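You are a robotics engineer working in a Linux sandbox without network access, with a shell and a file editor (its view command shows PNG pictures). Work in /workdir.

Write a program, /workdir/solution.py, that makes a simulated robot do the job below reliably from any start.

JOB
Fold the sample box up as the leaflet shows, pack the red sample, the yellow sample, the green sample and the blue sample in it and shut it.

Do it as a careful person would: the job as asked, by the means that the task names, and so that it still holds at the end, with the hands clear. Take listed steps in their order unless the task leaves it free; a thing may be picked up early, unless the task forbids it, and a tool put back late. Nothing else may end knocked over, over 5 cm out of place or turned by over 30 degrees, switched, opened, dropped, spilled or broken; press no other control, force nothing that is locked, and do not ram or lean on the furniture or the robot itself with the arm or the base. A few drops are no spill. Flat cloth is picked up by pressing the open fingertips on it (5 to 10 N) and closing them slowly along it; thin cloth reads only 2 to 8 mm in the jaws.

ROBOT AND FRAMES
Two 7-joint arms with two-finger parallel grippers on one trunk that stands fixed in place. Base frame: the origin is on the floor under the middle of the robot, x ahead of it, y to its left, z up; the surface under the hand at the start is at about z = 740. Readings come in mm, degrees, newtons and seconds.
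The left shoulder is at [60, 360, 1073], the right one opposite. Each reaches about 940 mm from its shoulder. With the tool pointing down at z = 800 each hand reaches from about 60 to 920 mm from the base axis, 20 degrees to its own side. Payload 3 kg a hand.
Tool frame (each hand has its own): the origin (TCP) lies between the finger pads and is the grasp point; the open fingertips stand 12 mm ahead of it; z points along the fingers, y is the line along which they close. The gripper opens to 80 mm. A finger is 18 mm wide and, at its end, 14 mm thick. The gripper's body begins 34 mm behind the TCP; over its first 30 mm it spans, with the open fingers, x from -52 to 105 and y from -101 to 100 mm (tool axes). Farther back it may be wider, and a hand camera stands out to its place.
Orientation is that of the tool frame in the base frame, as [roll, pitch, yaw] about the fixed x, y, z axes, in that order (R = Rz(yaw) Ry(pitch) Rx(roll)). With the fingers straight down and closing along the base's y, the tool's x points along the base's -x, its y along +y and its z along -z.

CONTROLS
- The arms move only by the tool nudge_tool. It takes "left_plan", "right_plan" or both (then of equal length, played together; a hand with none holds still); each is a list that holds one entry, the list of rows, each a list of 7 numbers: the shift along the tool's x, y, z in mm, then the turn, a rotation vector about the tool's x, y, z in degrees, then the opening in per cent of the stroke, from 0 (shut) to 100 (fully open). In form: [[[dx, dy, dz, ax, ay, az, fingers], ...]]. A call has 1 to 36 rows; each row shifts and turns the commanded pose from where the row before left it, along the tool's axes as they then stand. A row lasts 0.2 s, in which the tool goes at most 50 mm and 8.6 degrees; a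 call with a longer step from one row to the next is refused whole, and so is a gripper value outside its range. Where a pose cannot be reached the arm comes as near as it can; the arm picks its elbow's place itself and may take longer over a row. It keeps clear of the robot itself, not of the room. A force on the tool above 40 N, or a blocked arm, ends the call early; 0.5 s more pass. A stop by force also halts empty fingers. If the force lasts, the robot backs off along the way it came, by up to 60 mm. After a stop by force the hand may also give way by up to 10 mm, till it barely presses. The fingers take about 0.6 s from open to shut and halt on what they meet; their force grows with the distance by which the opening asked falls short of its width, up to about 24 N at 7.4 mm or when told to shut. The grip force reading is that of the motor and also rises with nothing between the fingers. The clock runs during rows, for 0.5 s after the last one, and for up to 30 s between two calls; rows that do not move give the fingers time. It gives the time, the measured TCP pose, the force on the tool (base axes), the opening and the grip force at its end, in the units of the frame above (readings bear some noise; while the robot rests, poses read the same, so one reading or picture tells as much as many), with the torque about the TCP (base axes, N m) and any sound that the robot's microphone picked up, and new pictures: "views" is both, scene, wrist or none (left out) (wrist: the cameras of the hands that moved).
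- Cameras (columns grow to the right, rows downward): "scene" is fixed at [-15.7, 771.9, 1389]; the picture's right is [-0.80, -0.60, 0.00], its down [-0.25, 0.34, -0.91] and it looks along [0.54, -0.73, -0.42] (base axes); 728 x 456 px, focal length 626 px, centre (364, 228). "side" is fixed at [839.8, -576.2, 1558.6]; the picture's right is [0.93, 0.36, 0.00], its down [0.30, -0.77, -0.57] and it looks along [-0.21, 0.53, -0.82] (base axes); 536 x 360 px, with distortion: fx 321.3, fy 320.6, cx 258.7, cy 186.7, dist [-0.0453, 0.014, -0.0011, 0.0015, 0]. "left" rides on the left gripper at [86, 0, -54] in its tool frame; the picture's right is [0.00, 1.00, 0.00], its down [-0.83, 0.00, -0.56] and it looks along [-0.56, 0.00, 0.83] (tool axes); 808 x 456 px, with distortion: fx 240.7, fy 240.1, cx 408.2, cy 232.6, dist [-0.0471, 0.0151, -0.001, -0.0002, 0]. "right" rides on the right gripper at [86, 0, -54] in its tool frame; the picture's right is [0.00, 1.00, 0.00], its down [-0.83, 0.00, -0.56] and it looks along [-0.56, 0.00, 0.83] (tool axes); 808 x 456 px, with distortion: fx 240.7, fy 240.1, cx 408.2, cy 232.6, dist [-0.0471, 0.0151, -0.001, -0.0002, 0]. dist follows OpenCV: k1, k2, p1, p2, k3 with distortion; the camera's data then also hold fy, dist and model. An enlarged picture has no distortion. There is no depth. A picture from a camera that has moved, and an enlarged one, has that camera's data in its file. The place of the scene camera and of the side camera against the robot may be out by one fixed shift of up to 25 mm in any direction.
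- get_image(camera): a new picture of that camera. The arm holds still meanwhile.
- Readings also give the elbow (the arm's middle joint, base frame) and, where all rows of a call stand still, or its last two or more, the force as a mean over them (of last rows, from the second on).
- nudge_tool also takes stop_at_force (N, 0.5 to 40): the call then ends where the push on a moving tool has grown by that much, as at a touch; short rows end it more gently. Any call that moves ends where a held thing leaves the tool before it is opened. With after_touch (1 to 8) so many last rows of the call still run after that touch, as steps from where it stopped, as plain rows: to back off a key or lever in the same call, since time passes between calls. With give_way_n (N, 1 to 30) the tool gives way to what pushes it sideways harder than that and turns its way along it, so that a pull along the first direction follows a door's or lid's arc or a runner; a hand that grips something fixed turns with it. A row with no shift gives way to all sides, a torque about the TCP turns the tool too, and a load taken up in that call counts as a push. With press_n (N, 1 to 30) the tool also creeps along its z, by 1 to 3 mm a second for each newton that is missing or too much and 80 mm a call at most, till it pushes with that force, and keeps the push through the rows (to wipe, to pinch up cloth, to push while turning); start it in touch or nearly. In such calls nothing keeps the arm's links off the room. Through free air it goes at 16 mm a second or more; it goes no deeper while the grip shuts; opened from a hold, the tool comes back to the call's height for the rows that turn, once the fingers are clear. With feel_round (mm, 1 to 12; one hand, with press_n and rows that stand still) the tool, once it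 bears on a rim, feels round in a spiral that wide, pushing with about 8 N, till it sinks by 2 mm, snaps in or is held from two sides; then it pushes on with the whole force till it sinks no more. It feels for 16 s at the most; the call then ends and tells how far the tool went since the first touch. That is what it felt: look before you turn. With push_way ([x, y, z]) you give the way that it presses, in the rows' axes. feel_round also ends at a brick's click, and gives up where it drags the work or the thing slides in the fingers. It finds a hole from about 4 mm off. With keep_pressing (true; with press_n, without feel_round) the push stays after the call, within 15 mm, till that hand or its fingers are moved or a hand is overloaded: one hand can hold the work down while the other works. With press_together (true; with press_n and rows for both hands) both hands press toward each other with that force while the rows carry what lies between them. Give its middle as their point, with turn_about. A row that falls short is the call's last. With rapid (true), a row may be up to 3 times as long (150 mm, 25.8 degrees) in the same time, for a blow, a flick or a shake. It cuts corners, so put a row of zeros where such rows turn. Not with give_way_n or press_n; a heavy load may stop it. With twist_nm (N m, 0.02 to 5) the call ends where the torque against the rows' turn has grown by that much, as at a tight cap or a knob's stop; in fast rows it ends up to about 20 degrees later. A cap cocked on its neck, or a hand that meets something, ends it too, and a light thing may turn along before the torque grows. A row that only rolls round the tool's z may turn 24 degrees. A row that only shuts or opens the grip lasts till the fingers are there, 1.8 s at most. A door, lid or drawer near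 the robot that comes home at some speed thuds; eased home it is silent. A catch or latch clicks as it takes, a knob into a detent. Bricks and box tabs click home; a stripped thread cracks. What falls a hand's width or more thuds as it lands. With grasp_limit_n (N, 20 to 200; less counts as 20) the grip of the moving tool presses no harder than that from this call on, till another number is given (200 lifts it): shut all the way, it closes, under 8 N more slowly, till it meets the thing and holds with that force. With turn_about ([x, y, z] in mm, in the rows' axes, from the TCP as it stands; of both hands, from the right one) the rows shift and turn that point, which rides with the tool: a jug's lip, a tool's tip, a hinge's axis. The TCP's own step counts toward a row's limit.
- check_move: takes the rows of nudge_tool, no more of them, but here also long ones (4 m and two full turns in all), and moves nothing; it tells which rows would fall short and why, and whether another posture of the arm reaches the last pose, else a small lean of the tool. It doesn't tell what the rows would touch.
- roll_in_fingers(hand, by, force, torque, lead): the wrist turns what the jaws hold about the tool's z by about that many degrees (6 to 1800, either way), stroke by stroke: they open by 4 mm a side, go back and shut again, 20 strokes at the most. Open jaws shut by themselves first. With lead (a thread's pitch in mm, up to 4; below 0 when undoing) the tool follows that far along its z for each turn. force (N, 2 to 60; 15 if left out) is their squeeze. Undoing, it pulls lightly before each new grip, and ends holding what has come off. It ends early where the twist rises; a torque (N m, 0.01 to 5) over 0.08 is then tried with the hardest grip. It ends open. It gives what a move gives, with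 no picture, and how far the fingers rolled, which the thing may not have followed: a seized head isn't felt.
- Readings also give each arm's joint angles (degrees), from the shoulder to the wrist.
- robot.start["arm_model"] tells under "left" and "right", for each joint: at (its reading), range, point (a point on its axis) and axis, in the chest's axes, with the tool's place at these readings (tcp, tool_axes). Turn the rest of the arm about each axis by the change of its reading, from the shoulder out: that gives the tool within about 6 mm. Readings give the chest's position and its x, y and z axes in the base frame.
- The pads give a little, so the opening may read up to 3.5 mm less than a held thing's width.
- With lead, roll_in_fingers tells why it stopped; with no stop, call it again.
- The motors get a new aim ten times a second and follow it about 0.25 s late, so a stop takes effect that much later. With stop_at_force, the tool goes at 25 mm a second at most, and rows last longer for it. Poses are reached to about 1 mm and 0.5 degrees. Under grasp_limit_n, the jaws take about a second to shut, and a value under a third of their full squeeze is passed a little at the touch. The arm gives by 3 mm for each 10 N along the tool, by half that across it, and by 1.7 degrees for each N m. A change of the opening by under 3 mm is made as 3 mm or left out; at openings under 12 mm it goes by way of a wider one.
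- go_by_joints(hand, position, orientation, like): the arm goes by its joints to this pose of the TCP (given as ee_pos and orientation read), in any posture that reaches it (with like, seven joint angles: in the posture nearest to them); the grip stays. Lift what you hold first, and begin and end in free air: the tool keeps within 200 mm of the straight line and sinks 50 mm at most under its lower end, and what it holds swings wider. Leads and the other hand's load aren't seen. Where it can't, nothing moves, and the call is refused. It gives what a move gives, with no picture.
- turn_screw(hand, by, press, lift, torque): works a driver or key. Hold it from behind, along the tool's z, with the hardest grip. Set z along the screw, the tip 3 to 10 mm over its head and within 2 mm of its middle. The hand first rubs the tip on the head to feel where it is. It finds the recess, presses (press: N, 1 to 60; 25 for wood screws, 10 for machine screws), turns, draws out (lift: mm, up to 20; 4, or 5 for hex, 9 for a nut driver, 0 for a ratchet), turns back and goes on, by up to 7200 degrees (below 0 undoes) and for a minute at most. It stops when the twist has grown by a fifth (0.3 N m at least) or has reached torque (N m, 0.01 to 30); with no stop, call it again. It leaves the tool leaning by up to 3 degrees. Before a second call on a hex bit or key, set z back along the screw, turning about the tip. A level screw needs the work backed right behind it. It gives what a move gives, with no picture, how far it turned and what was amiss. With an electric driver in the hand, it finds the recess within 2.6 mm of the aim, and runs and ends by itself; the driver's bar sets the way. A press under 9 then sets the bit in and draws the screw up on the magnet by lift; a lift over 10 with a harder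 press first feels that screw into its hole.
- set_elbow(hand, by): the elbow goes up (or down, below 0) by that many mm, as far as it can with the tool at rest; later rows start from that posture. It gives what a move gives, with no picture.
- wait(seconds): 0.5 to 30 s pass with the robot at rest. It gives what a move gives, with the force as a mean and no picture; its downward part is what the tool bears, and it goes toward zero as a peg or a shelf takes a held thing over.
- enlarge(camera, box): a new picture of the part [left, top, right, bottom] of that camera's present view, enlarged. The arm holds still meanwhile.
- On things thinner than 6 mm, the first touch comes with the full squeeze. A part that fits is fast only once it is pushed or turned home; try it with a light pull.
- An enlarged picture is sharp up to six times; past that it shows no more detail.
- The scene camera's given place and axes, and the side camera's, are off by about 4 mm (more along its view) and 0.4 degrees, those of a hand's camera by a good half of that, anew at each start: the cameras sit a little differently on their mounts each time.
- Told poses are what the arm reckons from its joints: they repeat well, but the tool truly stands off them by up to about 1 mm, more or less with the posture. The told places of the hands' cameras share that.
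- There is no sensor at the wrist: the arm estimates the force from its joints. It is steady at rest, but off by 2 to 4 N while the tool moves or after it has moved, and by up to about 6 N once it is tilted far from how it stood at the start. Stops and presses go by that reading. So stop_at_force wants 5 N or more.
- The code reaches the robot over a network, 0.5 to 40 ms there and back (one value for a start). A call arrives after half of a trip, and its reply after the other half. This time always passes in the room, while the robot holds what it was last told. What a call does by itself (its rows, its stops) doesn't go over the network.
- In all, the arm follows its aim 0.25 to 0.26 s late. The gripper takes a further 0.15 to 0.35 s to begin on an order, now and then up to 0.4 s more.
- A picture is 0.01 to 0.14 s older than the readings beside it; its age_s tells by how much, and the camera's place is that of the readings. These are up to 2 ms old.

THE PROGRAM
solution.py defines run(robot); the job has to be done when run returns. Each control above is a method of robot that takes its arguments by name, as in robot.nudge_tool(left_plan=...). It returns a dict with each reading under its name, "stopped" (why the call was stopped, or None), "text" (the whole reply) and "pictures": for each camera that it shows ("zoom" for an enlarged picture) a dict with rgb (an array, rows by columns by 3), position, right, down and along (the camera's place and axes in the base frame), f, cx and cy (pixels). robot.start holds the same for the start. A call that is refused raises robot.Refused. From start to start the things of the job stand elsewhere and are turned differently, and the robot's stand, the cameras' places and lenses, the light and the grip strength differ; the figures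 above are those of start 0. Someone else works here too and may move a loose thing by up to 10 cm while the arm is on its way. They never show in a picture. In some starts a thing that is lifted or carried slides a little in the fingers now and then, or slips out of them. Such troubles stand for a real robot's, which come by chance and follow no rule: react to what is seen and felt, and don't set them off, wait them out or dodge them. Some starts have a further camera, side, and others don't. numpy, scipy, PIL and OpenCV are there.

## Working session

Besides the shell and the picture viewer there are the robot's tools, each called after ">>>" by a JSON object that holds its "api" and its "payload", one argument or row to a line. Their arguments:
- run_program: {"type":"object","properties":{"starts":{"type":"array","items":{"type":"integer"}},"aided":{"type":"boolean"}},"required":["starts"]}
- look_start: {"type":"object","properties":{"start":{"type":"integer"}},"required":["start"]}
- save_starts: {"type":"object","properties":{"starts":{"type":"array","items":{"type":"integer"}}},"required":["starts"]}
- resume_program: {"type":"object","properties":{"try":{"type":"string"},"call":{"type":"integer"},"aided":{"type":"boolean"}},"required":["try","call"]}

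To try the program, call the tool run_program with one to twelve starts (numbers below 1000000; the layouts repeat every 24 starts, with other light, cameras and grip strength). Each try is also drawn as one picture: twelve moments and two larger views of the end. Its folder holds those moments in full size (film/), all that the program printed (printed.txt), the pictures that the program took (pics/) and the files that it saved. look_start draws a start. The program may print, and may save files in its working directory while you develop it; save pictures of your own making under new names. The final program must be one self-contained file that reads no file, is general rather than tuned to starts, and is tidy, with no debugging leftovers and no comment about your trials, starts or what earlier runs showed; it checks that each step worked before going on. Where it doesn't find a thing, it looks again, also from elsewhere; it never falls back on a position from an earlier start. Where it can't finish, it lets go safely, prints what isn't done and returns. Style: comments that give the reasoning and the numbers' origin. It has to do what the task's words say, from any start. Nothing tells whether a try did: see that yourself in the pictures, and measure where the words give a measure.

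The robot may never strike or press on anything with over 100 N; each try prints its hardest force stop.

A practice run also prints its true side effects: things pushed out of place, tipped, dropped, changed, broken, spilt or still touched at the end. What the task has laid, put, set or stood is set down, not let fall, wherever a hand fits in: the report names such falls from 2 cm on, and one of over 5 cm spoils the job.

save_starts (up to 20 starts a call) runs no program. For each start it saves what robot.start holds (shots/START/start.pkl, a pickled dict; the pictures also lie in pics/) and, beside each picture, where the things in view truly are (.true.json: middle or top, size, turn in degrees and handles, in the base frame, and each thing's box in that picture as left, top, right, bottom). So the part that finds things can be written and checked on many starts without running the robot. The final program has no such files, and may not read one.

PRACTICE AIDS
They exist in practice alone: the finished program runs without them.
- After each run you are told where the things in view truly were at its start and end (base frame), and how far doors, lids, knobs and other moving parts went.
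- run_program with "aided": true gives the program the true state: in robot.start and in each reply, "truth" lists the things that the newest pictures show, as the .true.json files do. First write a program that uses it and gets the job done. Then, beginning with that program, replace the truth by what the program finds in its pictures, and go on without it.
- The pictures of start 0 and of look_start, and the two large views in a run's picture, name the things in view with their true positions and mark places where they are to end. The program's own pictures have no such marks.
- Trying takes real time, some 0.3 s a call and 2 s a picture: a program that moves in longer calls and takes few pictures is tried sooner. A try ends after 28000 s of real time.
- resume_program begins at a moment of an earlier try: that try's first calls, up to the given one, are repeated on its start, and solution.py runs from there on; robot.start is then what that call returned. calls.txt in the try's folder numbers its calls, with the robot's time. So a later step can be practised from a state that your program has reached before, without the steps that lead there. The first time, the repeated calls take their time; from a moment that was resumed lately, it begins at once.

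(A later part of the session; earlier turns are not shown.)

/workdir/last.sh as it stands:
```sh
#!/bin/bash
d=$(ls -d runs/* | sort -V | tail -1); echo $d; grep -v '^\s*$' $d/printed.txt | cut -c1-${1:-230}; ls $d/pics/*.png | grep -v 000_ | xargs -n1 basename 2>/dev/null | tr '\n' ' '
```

>>> {"api": "resume_program", "payload": {
  "try": "runs/026_start0",
  "call": 75,
  "aided": true
}}

```text
start 0: the program ran to its end; ended at 232 s after 22 calls; force stops 1, the hardest at 40 N; side effects: sample box lid is still touched; picture: runs/028_start0/film.png
truly, at the start (base frame, mm): sample box middle [660.0, -165.0, 741.0], turned 176.0 degrees; red sample middle [561.0, 61.0, 755.0], turned 115.0 degrees; sample box inside top [660.0, -167.0, 743.0], turned 176.0 degrees; yellow sample middle [805.0, 85.0, 755.0], turned 39.0 degrees; green sample middle [733.0, 71.0, 755.0], turned -105.0 degrees; blue sample middle [659.0, 139.0, 755.0], turned -146.0 degrees; sample box back wall middle [653.0, -260.0, 741.0], turned to -0.0 degrees (shut 90.0, open 0.0); sample box right back ear middle [540.0, -251.0, 741.0], turned to 0.0 degrees (shut 90.0, open 0.0); sample box lid middle [647.0, -348.0, 741.0], turned to 0.0 degrees (shut 90.0, open 0.0); sample box right lid wing middle [543.0, -344.0, 741.0], turned to 0.0 degrees (shut 90.0, open 0.0); sample box right side middle [546.0, -158.0, 741.0], turned to 0.0 degrees (shut 90.0, open 0.0); sample box left back ear middle [767.0, -267.0, 741.0], turned to 0.0 degrees (shut 90.0, open 0.0); sample box lid flap middle [641.0, -433.0, 741.0], turned to 0.0 degrees (shut 90.0, open 0.0); sample box left lid wing middle [751.0, -358.0, 741.0], turned to 0.0 degrees (shut 90.0, open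 0.0); sample box left side middle [774.0, -173.0, 741.0], turned to 0.0 degrees (shut 90.0, open 0.0); sample box front wall middle [667.0, -71.0, 741.0], turned to -0.0 degrees (shut 90.0, open 0.0)
truly, at the end (base frame, mm): sample box middle [609.0, -167.0, 742.0], turned 177.0 degrees; red sample middle [561.0, 61.0, 755.0], turned 115.0 degrees; sample box inside top [609.0, -168.0, 743.0], turned 177.0 degrees; yellow sample middle [805.0, 85.0, 755.0], turned 39.0 degrees; green sample middle [733.0, 71.0, 755.0], turned -105.0 degrees; blue sample middle [659.0, 139.0, 755.0], turned -146.0 degrees; sample box lid middle [601.0, -350.0, 741.0], turned to 0.0 degrees (shut 90.0, open 0.0); sample box back wall middle [605.0, -261.0, 742.0], turned to -0.1 degrees (shut 90.0, open 0.0); sample box right back ear middle [531.0, -233.0, 771.0], turned to 87.0 degrees (shut 90.0, open 0.0); sample box left back ear middle [679.0, -238.0, 769.0], turned to 89.1 degrees (shut 90.0, open 0.0); sample box inner wall middle [616.0, -21.0, 742.0], turned to -0.1 degrees (shut 90.0, open 0.0); sample box right lid wing middle [497.0, -348.0, 742.0], turned to 0.1 degrees (shut 90.0, open 0.0); sample box left lid wing middle [705.0, -357.0, 742.0], turned to 0.1 degrees (shut 90.0, open 0.0); sample box wall top middle [615.0, -47.0, 742.0], turned to -0.3 degrees (shut 90.0, open 0.0); sample box lid flap middle [598.0, -434.0, 742.0], turned to 0.0 degrees (shut 90.0, open 0.0); sample box front wall middle [614.0, -72.0, 742.0], turned to 0.3 degrees (shut 90.0, open 0.0)
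truly, parts that move: sample box back wall turns from 90 (shut) to 0 (open) degrees: -0 at the start, -3.6 to 0.1 on the way, -0.1 at the end; sample box right back ear turns from 90 (shut) to 0 (open) degrees: 0 at the start, 0 to 147.2 on the way, 87 at the end; sample box lid turns from 90 (shut) to 0 (open) degrees: 0 at the start, -0.1 to 0.1 on the way, 0 at the end; sample box right lid wing turns from 90 (shut) to 0 (open) degrees: 0 at the start, 0 to 0.1 on the way, 0.1 at the end; sample box right side turns from 90 (shut) to 0 (open) degrees: 0 at the start, 0 to 78.4 on the way, 70.3 at the end; sample box left back ear turns from 90 (shut) to 0 (open) degrees: 0 at the start, -0.9 to 150.6 on the way, 89.1 at the end; sample box lid flap turns from 90 (shut) to 0 (open) degrees: 0 at the start, 0 to 0 on the way, 0 at the end; sample box left lid wing turns from 90 (shut) to 0 (open) degrees: 0 at the start, 0 to 0.1 on the way, 0.1 at the end
```

```bash
cd /workdir; ./last.sh
```

```text
runs/028_start0
#6 hold r(1,-22,15) F(-5,-6,20) w79 NS70 FS76 NFE81 FFE84 NBE87 FBE89 |609,-167,0 y177 t0
#9 push l(0,179,12) F(0,7,-1) w0 NS70 FS76 NFE81 FFE84 NBE87 FBE89 |609,-167,0 y177 t0
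  TXT ["left hand out of reach, approached as far as the arm can: row 28 (row 28: the arm would meet the robot's body; short by 0.0 mm and 0.0 degrees)"]
#10 arc l(-1,130,85) F(1,1,-0) w0 NS70 FS76 NFE81 FFE84 NBE87 FBE89 |609,-167,0 y177 t0
#11 off l(0,196,53) F(1,0,-1) w0 NS70 FS76 NFE81 FFE84 NBE87 FBE89 |610,-167,0 y177 t0
#12 a l(-0,144,42) F(0,-0,-1) w0 NS70 FS76 NFE81 FFE84 NBE87 FBE89 |610,-167,0 y177 t0
#13 b l(-0,130,51) F(1,3,-1) w0 NS70 FS76 NFE81 FFE84 NBE87 FBE89 |610,-167,0 y177 t0
#14 c l(0,169,53) F(-0,1,0) w80 NS70 FS76 NFE81 FFE84 NBE87 FBE89 |610,-167,0 y177 t0
#15 d l(-0,147,61) F(1,1,-1) w80 NS70 FS76 NFE81 FFE84 NBE87 FBE89 |610,-167,0 y177 t0
#16 e l(0,130,64) F(1,2,-1) w80 NS70 FS76 NFE81 FFE84 NBE87 FBE89 |610,-167,0 y177 t0
#18 off l(0,197,102) F(0,-0,-1) w80 NS70 FS76 NFE81 FFE84 NBE87 FBE89 |610,-167,0 y177 t0
#21 STOP r(-1,-140,15) F(0,-1,-0) w80 NBE87 FBE89 |609,-167,1 y177 t0
ABORT stopped in row 2 (right hand): the force on the tool passed its limit at 40 N (the readings are from after the stop); the commanded pose is now the measured one
126_zoom.png 
```

```bash
cd /workdir; ls; cat mk.sh; cat wrap.txt; cat last.sh
```

```text
__pycache__
devlib.py
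last.sh
lib0.py
lib1.py
mk.sh
ortho.py
pics
runs
shots
solution.py
start0
steps.py
tools_list.py
v
wrap.txt
#!/bin/bash
cat lib1.py steps.py - wrap.txt > solution.py; python3 -m py_compile solution.py
_run=run
def run(robot):
    try: _run(robot)
    except Stop as e:
        print('ABORT',e)
        try: robot.enlarge(camera='side',box=[120,60,380,240])
        except Exception: pass
    finally: print('\n'*4000)
#!/bin/bash
d=$(ls -d runs/* | sort -V | tail -1); echo $d; grep -v '^\s*$' $d/printed.txt | cut -c1-${1:-230}; ls $d/pics/*.png | grep -v 000_ | xargs -n1 basename 2>/dev/null | tr '\n' ' '
```

```bash
cd /workdir; cat lib1.py; cat steps.py; cat solution.py | tail -60
```

```text
import numpy as np, cv2, json
from scipy.spatial.transform import Rotation as Rot
np.set_printoptions(precision=1,suppress=True,linewidth=200)
def A(*x): return np.array(x,float)
def unit(v): v=np.asarray(v,float); return v/np.linalg.norm(v)
def rot(axis,deg): return Rot.from_rotvec(unit(axis)*np.radians(deg)).as_matrix()
def cs(d): return np.cos(np.radians(d)),np.sin(np.radians(d))
def frame(z,x=None,y=None):
    z=unit(z)
    if x is not None:
        x=unit(np.asarray(x,float)-z*np.dot(x,z)); y=np.cross(z,x)
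    else:
        y=unit(np.asarray(y,float)-z*np.dot(y,z)); x=np.cross(y,z)
    return np.stack([x,y,z],1)
X,Y,Z=np.eye(3)
DOWN=np.diag([-1.,1,-1])
def pose(r,h):
    return np.array(r[h+'_ee_pos'],float), Rot.from_euler('xyz',r[h+'_orientation'],degrees=True).as_matrix()
def ori(yaw,lean=0,toward=X):
    R=rot(Z,yaw)@DOWN
    return rot(np.cross(Z,toward),lean)@R if lean else R
YAW_MID={'left':-88,'right':68}
def split(h,R):
    b=-R[:,2]; ax=np.cross(Z,b); n=np.linalg.norm(ax)
    sw=ax/n*np.arctan2(n,b[2]) if n>1e-9 else np.zeros(3)
    T=Rot.from_rotvec(-sw).as_matrix()@R@DOWN
    y=np.degrees(np.arctan2(T[1,0],T[0,0]))
    return sw,(y-YAW_MID[h]+180)%360-180+YAW_MID[h]
def between(h,a,b,f):
    (s0,y0),(s1,y1)=split(h,a[1]),split(h,b[1])
    return a[0]+(b[0]-a[0])*f, Rot.from_rotvec(s0+(s1-s0)*f).as_matrix()@rot(Z,y0+(y1-y0)*f)@DOWN
def nrows(h,a,b,step,turn):
    (s0,y0),(s1,y1)=split(h,a[1]),split(h,b[1])
    return int(max(1,np.ceil(np.linalg.norm(b[0]-a[0])/step),np.ceil((np.degrees(np.linalg.norm(s1-s0))+abs(y1-y0))/turn)))
def row(a,b,g): return [float(x) for x in (*(a[1].T@(b[0]-a[0])),*Rot.from_matrix(a[1].T@b[1]).as_rotvec(degrees=True),g)]
# panel: parent, point on hinge (u,v), outward
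PAN={'NS':(None,(-91.5,0),(-1,0)),'FS':(None,(91.5,0),(1,0)),
 'NFE':('NS',(0,68.5),(0,1)),'FFE':('FS',(0,68.5),(0,1)),'NBE':('NS',(0,-68.5),(0,-1)),'FBE':('FS',(0,-68.5),(0,-1)),
 'FW':(None,(0,71.5),(0,1)),'WT':('FW',(0,117),(0,1)),'IW':('WT',(0,123),(0,1)),
 'BW':(None,(0,-71.5),(0,-1)),'LID':('BW',(0,-117.2),(0,-1)),'FL':('LID',(0,-249.7),(0,-1)),
 'NW':('LID',(-87.5,0),(-1,0)),'FWG':('LID',(87.5,0),(1,0))}
def panel(n,ang):
    if n is None: return np.eye(3),A(0,0,1.5)
    par,H,o=PAN[n]; Rp,tp=panel(par,ang); H=A(*H,0); R=rot(np.cross(A(*o,0),Z),ang.get(n,0))
    return Rp@R,tp+Rp@(H-R@H)
SH={'right side':'NS','left side':'FS','right front ear':'NFE','left front ear':'FFE','right back ear':'NBE','left back ear':'FBE','front wall':'FW','wall top':'WT','inner wall':'IW','back wall':'BW','lid':'LID','lid flap':'FL','right lid wing':'NW','left lid wing':'FWG'}
class Stop(Exception): pass
class Rig:
    def __init__(s,robot):
        s.robot=robot; s.r=robot.start; s.cmd={h:pose(s.r,h) for h in ('left','right')}
        s.g={h:float(np.clip(s.r[h+'_width'],0,80)) for h in ('left','right')}; s.T={}; s.n=0; s.note(s.r); s.box()
    def note(s,r):
        s.n+=1
        if 'left_ee_pos' in r: s.r=r
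        for t in r.get('truth') or []: s.T[t['name'].replace('sample box ','')]=dict(t,t=s.r['t'])
        if 'heard' in r.get('text','') or 'click' in r.get('text',''): print('  SOUND',[l for l in r['text'].split('\n') if 'heard' in l or 'click' in l])
        return r
    def go(s,step=40,turn=8,n=1,hold=0,**kw):
        """left/right = waypoint or list of (p,R[,opening mm]) in the box frame"""
        W={h:kw.pop(h) for h in ('left','right') if h in kw}
        W={h:(w if isinstance(w,list) else [w]) for h,w in W.items()}
        m=max(len(w) for w in W.values()); rows={h:[] for h in W}; cur={h:s.cmd[h] for h in W}
        for i in range(m):
            tg={}; g0=dict(s.g)
            for h,w in W.items():
                q=w[min(i,len(w)-1)]
                if len(q)>2: s.g[h]=float(q[2])
                tg[h]=(cur[h][0] if q[0] is None else s.P(*q[0]),cur[h][1] if q[1] is None else s.B@q[1])
            k=max([n]+[nrows(h,cur[h],tg[h],step,turn) for h in W])
            for h in W:
                ps=[between(h,cur[h],tg[h],j/k) for j in range(k+1)]
                rows[h]+=[row(a,b,s.g[h]/.8) for a,b in zip(ps,ps[1:])]; cur[h]=tg[h]
        for h in W: rows[h]+=[[0.]*6+[s.g[h]/.8]]*hold
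        N=len(rows[h]); views=kw.pop('views',None)
        for a in range(0,N,36):
            k2=dict(kw)
            if views and a+36>=N: k2['views']=views
            r=s.note(s.robot.nudge_tool(**{h+'_plan':[rows[h][a:a+36]] for h in W},**k2))
            ex=[l for l in r['text'].split('\n') if not l.startswith(('t:','left_','right_','chest','stops so','left joints','right joints','heard','truth')) and l.strip()]
            if ex and not r['stopped']: print('  TXT',ex)
            if r['stopped']: break
        for h in W:
            p,R=pose(r,h)
            if r['stopped'] or 'press_n' in kw or 'give_way_n' in kw: s.cmd[h]=(p,R)
            else:
                s.cmd[h]=cur[h]
                e=np.linalg.norm(p-cur[h][0]); ea=np.degrees(np.linalg.norm(Rot.from_matrix(R.T@cur[h][1]).as_rotvec()))
                if e>20 or ea>4: raise Stop(f'off {h} {e:.0f} {ea:.0f}')
        if r['stopped'] and 'stop_at_force' not in kw: s.show('STOP',*W); raise Stop(r['stopped'])
        return r
    def F(s,h): return s.B.T@A(*s.r[h+'_ft_force'])
    def p(s,h): return s.B.T@(pose(s.r,h)[0]-s.C)
    def c(s,h): return s.B.T@(s.cmd[h][0]-s.C), s.B.T@s.cmd[h][1]
    def up(s,h,z=110,w=None,**k):
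        p,R=s.c(h); s.go(**{h:((p[0],p[1],max(z,p[2])),R)+(() if w is None else (w,))},**k)
    def hop(s,h,p,R,w,z=110,slow=15,**k):
        q,Q=s.c(h); z=max(z,p[2])
        s.go(**{h:[((q[0],q[1],max(z,q[2])),Q),((p[0],p[1],z),R,w),((p[0],p[1],min(z,p[2]+slow)),R,w)]},**k)
        s.sync(h); s.go(**{h:(p,R,w)},step=5)
    def sync(s,*hs):
        for h in hs: s.cmd[h]=pose(s.r,h)
    def way(s,h,d): return [float(x) for x in s.c(h)[1].T@unit(d)]
    def press(s,h,N,**k):
        s.go(**{h:(None,None)},hold=4,press_n=N,keep_pressing=True,push_way=s.way(h,-Z),**k)
    def rel(s,h,d,R=None,w=None,**k):
        return s.go(**{h:(s.c(h)[0]+A(*d),R)+(() if w is None else (w,))},**k)
    def wait(s,t): s.note(s.robot.wait(seconds=t))
    def angs(s): return {v:s.T[k]['now'] for k,v in SH.items() if k in s.T}
    def ang(s):
        b=s.T['sample box']
        return ' '.join(f"{v}{s.T[k]['now']:.0f}" for k,v in SH.items() if k in s.T and s.T[k]['t']==s.r['t'] and abs(s.T[k]['now'])>0.5)+f" |{b['centre'][0]:.0f},{b['centre'][1]:.0f},{b['centre'][2]-741:.0f} y{b['yaw']:.0f} t{b['tilt']}"
    def show(s,tag,*hs):
        f=lambda v:','.join(f'{x:.0f}' for x in v)
        print(f'#{s.n-1}',tag,*[f"{h[0]}({f(s.p(h))}) F({f(s.F(h))}) w{s.r[h+'_width']:.0f}" for h in hs],s.ang() if s.T else '')
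    def box(s):
        b=s.T['sample box']; s.B=rot(Z,b['yaw']-180); s.C=A(b['centre'][0],b['centre'][1],740)
    def P(s,u,v,z): return s.C+s.B@A(u,v,z)
    def pic(s,c): return s.note(s.robot.get_image(camera=c))
    def zoom(s,c,box): return s.note(s.robot.enlarge(camera=c,box=box))
    def snap(s,c='side',half=230,at=(0,0,20)):
        k=s.robot.start['pictures'].get(c) if s.robot.start.get('pictures') else None
        K={'side':([839.8,-576.2,1558.6],[.93,.36,0],[.3,-.77,-.57],[-.21,.53,-.82],321,259,187),'scene':([-15.7,771.9,1389],[-.8,-.6,0],[-.25,.34,-.91],[.54,-.73,-.42],626,364,228)}[c]
        d=s.P(*at)-K[0]; z=d@K[3]; x=K[5]+K[4]*(d@K[1])/z; y=K[6]+K[4]*(d@K[2])/z; w=half*K[4]/z
        s.zoom(c,[int(x-w),int(y-.65*w),int(x+w),int(y+.65*w)])
    def park(s,h):
        sg=1 if h=='left' else -1
        s.up(h,150); s.go(**{h:(s.B.T@(A(450,sg*400,980)-s.C),s.B.T@DOWN)}); s.sync(h)
def slide(g,dx,dy=0):
    g.hop('right',(0,0,17),ori(0),80)
    g.press('right',12)
    p,R=g.c('right')
    g.go(right=(p+g.B.T@A(dx,dy,0),R),step=8,press_n=12,keep_pressing=True); g.show('slide','right')
    g.up('right',60); g.box()
def side(g,s,v=-45):
    RR=ori(90,8,-Y)
    g.hop('right',(s*160,v,30),RR,0,z=90)
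    g.hop('left',(-s*20,45,18.5),ori(-90,20,Y),80)
    g.press('left',22); g.show('hold','left'); g.box()
    f=lambda du,z:((s*(91.5+du+13.2),v,z+13.4),RR)
    g.go(right=f(49,0),step=5); g.show('edge','right')
    k=dict(press_n=12,push_way=g.way('right',-s*X),keep_pressing=True)
    g.go(right=(None,None),hold=6,**k); g.show('push','right','left')
    p=g.c('right')[0]
    g.go(right=[(p+44.6*A(s*(cs(a)[0]-1),0,cs(a)[1]),None) for a in range(3,64,3)],hold=10,**k); g.show('arc','right','left')
    g.go(right=[f(35,55),f(58,40),f(58,15)],step=10); g.show('off','right'); g.sync('right')
    g.go(right=[f(56,4),f(38,4),f(30,14),f(20,24),f(10,30),f(0,34)],step=5); g.show('90','right')
    g.go(right=[f(-10,34),f(-18,32),f(-25,27)],step=5); g.show('over','right')
    g.wait(8); g.show('held','right')
    g.go(right=[f(-10,36),f(10,42),f(20,70)],step=8); g.show('off','right')
    g.up('left',90)


def ear(g,su,sv,h,R,top=145,hold=8,trace=0):
    H=A(su*91.5,sv*68.5,36); t=su*sv
    def f(a,gap=0):
        e=rot(Z,t*a)@A(0,sv,0); n=rot(Z,t*a)@A(su,0,0)
        c=max((R@A(x,y,12) for x in (-8.75,8.75) for y in (-13.2,13.2)),key=lambda q:-q@n)
        return (H+e*37+n*(1.5+gap-c@n)+Z*np.interp(a,[0,70,110,150],[-7,10,10,4]),R)
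    g.box(); g.hop(h,*f(0,22),0,z=90,slow=20); g.show('at',h)
    if trace:
        for a in (0,15,30,45,60,75,90,105,120,135,top):
            g.go(**{h:f(a)},step=5); g.show(f'a{a}',h)
    else: g.go(**{h:[f(a) for a in np.linspace(0,top,16)]},step=10); g.show('turned',h)
    g.wait(hold); g.show('held',h)
    g.go(**{h:[f(a) for a in np.linspace(top,70,6)]},step=15); g.up(h,90); g.show('off',h)
def ears(g):
    g.hop('left',(-55,148,18),ori(-30,15,A(-.87,.5,0)),0); g.press('left',15); g.show('hold','left')
    ear(g,1,-1,'right',ori(90),trace=1); ear(g,-1,-1,'right',ori(90))
    ear(g,1,1,'right',ori(150,10,A(.87,-.5,0)))
    g.up('left',100)
    g.hop('right',(20,-150,17),ori(90),80); g.press('right',15); g.show('hold','right')
    g.sync('left'); ear(g,-1,1,'left',ori(-90))
def front_up(g):
    g.up('right',100); g.hop('left',(0,200,90),ori(0),0); g.hop('right',(0,-22,18),ori(90),80); g.press('right',20); g.show('hold','right'); g.box()
    R=ori(0); f=lambda dv,z:((0,71.5+dv+13.2,z+12.6),R)
    g.hop('left',*f(101,0),0,z=60)
    k=dict(press_n=8,push_way=g.way('left',-Y),keep_pressing=True)
    g.go(left=(None,None),hold=6,**k); g.show('push','left')
    p=g.c('left')[0]
    g.go(left=[(p+94.7*A(0,cs(a)[0]-1,cs(a)[1]),None) for a in range(2,51,2)],hold=10,**k); g.show('arc','left')
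    g.go(left=[f(85,95),f(112,70),f(112,40)],step=10); g.show('off','left'); g.sync('left')
    g.go(left=[f(110,10),f(80,14),f(60,30)],step=8); g.show('a','left')
    g.go(left=[f(42,40)],step=5); g.show('b','left')
    f=lambda dv,z:((0,71.5+dv+53.2,z+12.6),R,80)
    g.go(left=[f(42,42)],step=12); g.show('c','left')
    g.go(left=[f(20,50)],step=5); g.show('d','left')
    g.go(left=[f(2,52)],step=5); g.show('e','left')
    g.wait(6)
    g.go(left=[f(30,60),f(70,90)],step=10); g.show('off','left')
def roll(g,u=0):
    g.hop('right',(0,-140,18),ori(90),80); g.press('right',20); g.show('hold','right'); g.box()
    R=ori(0); w=28; f=lambda v,z:((u,v+13.2+w/2,z+12),R,w)
    g.hop('left',*f(145,64),z=100)
    for q in ((110,66),(90,80),(74,86),(62,82),(50,74),(40,63),(35,50),(34,40),(34,30),(34,20),(34,13)):
        g.go(left=f(*q),step=5); g.show(str(q),'left')
    g.pic('left')
    for w in (20,14,0):
        g.go(left=((u,73+2-max(w,13)/2,25),R,w),hold=3); g.show(f'w{w}','left')
    print(g.r['left_gripper_force'])
    g.go(left=(None,None,24)); g.show('open','left'); g.up('left',100); g.show('off','left'); g.pic('left')


def ear(g,su,sv,h,R,top=145,hold=8,trace=0):
    H=A(su*91.5,sv*68.5,36); t=su*sv
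    def f(a,gap=0):
        e=rot(Z,t*a)@A(0,sv,0); n=rot(Z,t*a)@A(su,0,0)
        c=max((R@A(x,y,12) for x in (-8.75,8.75) for y in (-13.2,13.2)),key=lambda q:-q@n)
        return (H+e*37+n*(1.5+gap-c@n)+Z*np.interp(a,[0,70,110,150],[-7,10,10,4]),R)
    g.box(); g.hop(h,*f(0,22),0,z=90,slow=20); g.show('at',h)
    if trace:
        for a in (0,15,30,45,60,75,90,105,120,135,top):
            g.go(**{h:f(a)},step=5); g.show(f'a{a}',h)
    else: g.go(**{h:[f(a) for a in np.linspace(0,top,16)]},step=10); g.show('turned',h)
    g.wait(hold); g.show('held',h)
    g.go(**{h:[f(a) for a in np.linspace(top,70,6)]},step=15); g.up(h,90); g.show('off',h)
def ears(g):
    g.hop('left',(-55,148,18),ori(-30,15,A(-.87,.5,0)),0); g.press('left',15); g.show('hold','left')
    ear(g,1,-1,'right',ori(90),trace=1); ear(g,-1,-1,'right',ori(90))
    ear(g,1,1,'right',ori(150,10,A(.87,-.5,0)))
    g.up('left',100)
    g.hop('right',(20,-150,17),ori(90),80); g.press('right',15); g.show('hold','right')
    g.sync('left'); ear(g,-1,1,'left',ori(-90))
def front_up(g):
    g.up('right',100); g.hop('left',(0,200,90),ori(0),0); g.hop('right',(0,-22,18),ori(90),80); g.press('right',20); g.show('hold','right'); g.box()
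    R=ori(0); f=lambda dv,z:((0,71.5+dv+13.2,z+12.6),R)
    g.hop('left',*f(101,0),0,z=60)
    k=dict(press_n=8,push_way=g.way('left',-Y),keep_pressing=True)
    g.go(left=(None,None),hold=6,**k); g.show('push','left')
    p=g.c('left')[0]
    g.go(left=[(p+94.7*A(0,cs(a)[0]-1,cs(a)[1]),None) for a in range(2,51,2)],hold=10,**k); g.show('arc','left')
    g.go(left=[f(85,95),f(112,70),f(112,40)],step=10); g.show('off','left'); g.sync('left')
    g.go(left=[f(110,10),f(80,14),f(60,30)],step=8); g.show('a','left')
    g.go(left=[f(42,40)],step=5); g.show('b','left')
    f=lambda dv,z:((0,71.5+dv+53.2,z+12.6),R,80)
    g.go(left=[f(42,42)],step=12); g.show('c','left')
    g.go(left=[f(20,50)],step=5); g.show('d','left')
    g.go(left=[f(2,52)],step=5); g.show('e','left')
    g.wait(6)
    g.go(left=[f(30,60),f(70,90)],step=10); g.show('off','left')
def roll(g,u=0):
    g.hop('right',(0,-140,18),ori(90),80); g.press('right',20); g.show('hold','right'); g.box()
    R=ori(0); w=28; f=lambda v,z:((u,v+13.2+w/2,z+12),R,w)
    g.hop('left',*f(145,64),z=100)
    for q in ((110,66),(90,80),(74,86),(62,82),(50,74),(40,63),(35,50),(34,40),(34,30),(34,20),(34,13)):
        g.go(left=f(*q),step=5); g.show(str(q),'left')
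    g.pic('left')
    for w in (20,14,0):
        g.go(left=((u,73+2-max(w,13)/2,25),R,w),hold=3); g.show(f'w{w}','left')
    print(g.r['left_gripper_force'])
    g.go(left=(None,None,24)); g.show('open','left'); g.up('left',100); g.show('off','left'); g.pic('left')
def run(robot):
    g=Rig(robot); front_up(g); roll(g)
_run=run
def run(robot):
    try: _run(robot)
    except Stop as e:
        print('ABORT',e)
        try: robot.enlarge(camera='side',box=[120,60,380,240])
        except Exception: pass
    finally: print('\n'*4000)
```

View /workdir/v/leaf.png

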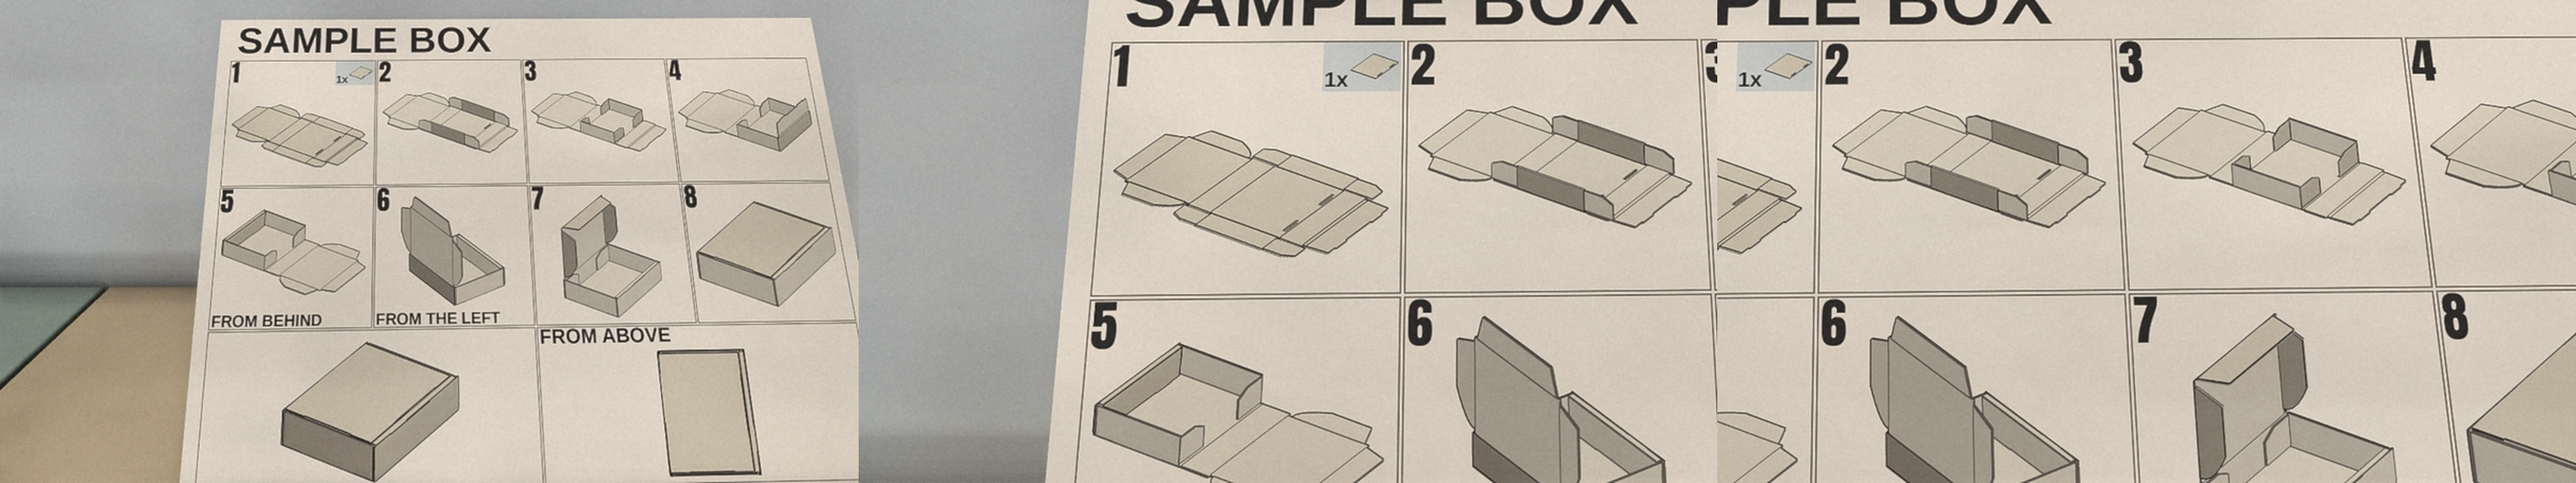

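```bash
cd /workdir; ./last.sh; ls runs/028_start0 runs/028_start0/film; cat runs/028_start0/calls.txt | tail -40 | cut -c1-200
```

```text
runs/028_start0
#6 hold r(1,-22,15) F(-5,-6,20) w79 NS70 FS76 NFE81 FFE84 NBE87 FBE89 |609,-167,0 y177 t0
#9 push l(0,179,12) F(0,7,-1) w0 NS70 FS76 NFE81 FFE84 NBE87 FBE89 |609,-167,0 y177 t0
  TXT ["left hand out of reach, approached as far as the arm can: row 28 (row 28: the arm would meet the robot's body; short by 0.0 mm and 0.0 degrees)"]
#10 arc l(-1,130,85) F(1,1,-0) w0 NS70 FS76 NFE81 FFE84 NBE87 FBE89 |609,-167,0 y177 t0
#11 off l(0,196,53) F(1,0,-1) w0 NS70 FS76 NFE81 FFE84 NBE87 FBE89 |610,-167,0 y177 t0
#12 a l(-0,144,42) F(0,-0,-1) w0 NS70 FS76 NFE81 FFE84 NBE87 FBE89 |610,-167,0 y177 t0
#13 b l(-0,130,51) F(1,3,-1) w0 NS70 FS76 NFE81 FFE84 NBE87 FBE89 |610,-167,0 y177 t0
#14 c l(0,169,53) F(-0,1,0) w80 NS70 FS76 NFE81 FFE84 NBE87 FBE89 |610,-167,0 y177 t0
#15 d l(-0,147,61) F(1,1,-1) w80 NS70 FS76 NFE81 FFE84 NBE87 FBE89 |610,-167,0 y177 t0
#16 e l(0,130,64) F(1,2,-1) w80 NS70 FS76 NFE81 FFE84 NBE87 FBE89 |610,-167,0 y177 t0
#18 off l(0,197,102) F(0,-0,-1) w80 NS70 FS76 NFE81 FFE84 NBE87 FBE89 |610,-167,0 y177 t0
#21 STOP r(-1,-140,15) F(0,-1,-0) w80 NBE87 FBE89 |609,-167,1 y177 t0
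ABORT stopped in row 2 (right hand): the force on the tool passed its limit at 40 N (the readings are from after the stop); the commanded pose is now the measured one
126_zoom.png runs/028_start0:
calls.txt
film
film.png
pics
printed.txt
solution.py

runs/028_start0/film:
00_88s.png
01_93s.png
02_105s.png
03_111s.png
04_129s.png
05_138s.png
06_158s.png
07_167s.png
08_195s.png
09_208s.png
10_231s.png
11_232s.png
58 139.7 s nudge_tool
59 140.6 s nudge_tool
60 143.5 s nudge_tool
61 144.8 s nudge_tool
62 149.0 s nudge_tool
63 157.5 s wait
64 159.4 s nudge_tool
65 160.3 s nudge_tool
66 161.4 s nudge_tool
67 164.4 s nudge_tool
68 165.7 s nudge_tool
69 167.2 s nudge_tool
70 170.3 s nudge_tool
71 171.9 s nudge_tool
72 176.0 s nudge_tool
73 184.5 s wait
74 186.3 s nudge_tool
75 187.2 s nudge_tool
76 188.3 s nudge_tool
77 191.6 s nudge_tool
78 192.8 s nudge_tool
79 194.8 s nudge_tool
80 195.8 s nudge_tool
81 197.3 s nudge_tool
82 198.4 s nudge_tool
83 199.8 s nudge_tool
84 201.7 s nudge_tool
85 207.8 s nudge_tool
86 210.8 s nudge_tool
87 213.7 s nudge_tool
88 215.2 s nudge_tool
89 216.6 s nudge_tool
90 218.1 s nudge_tool
91 219.4 s nudge_tool
92 225.9 s wait
93 228.1 s nudge_tool
94 230.2 s nudge_tool
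95 231.1 s nudge_tool
96 232.0 s nudge_tool
97 232.0 s enlarge
```

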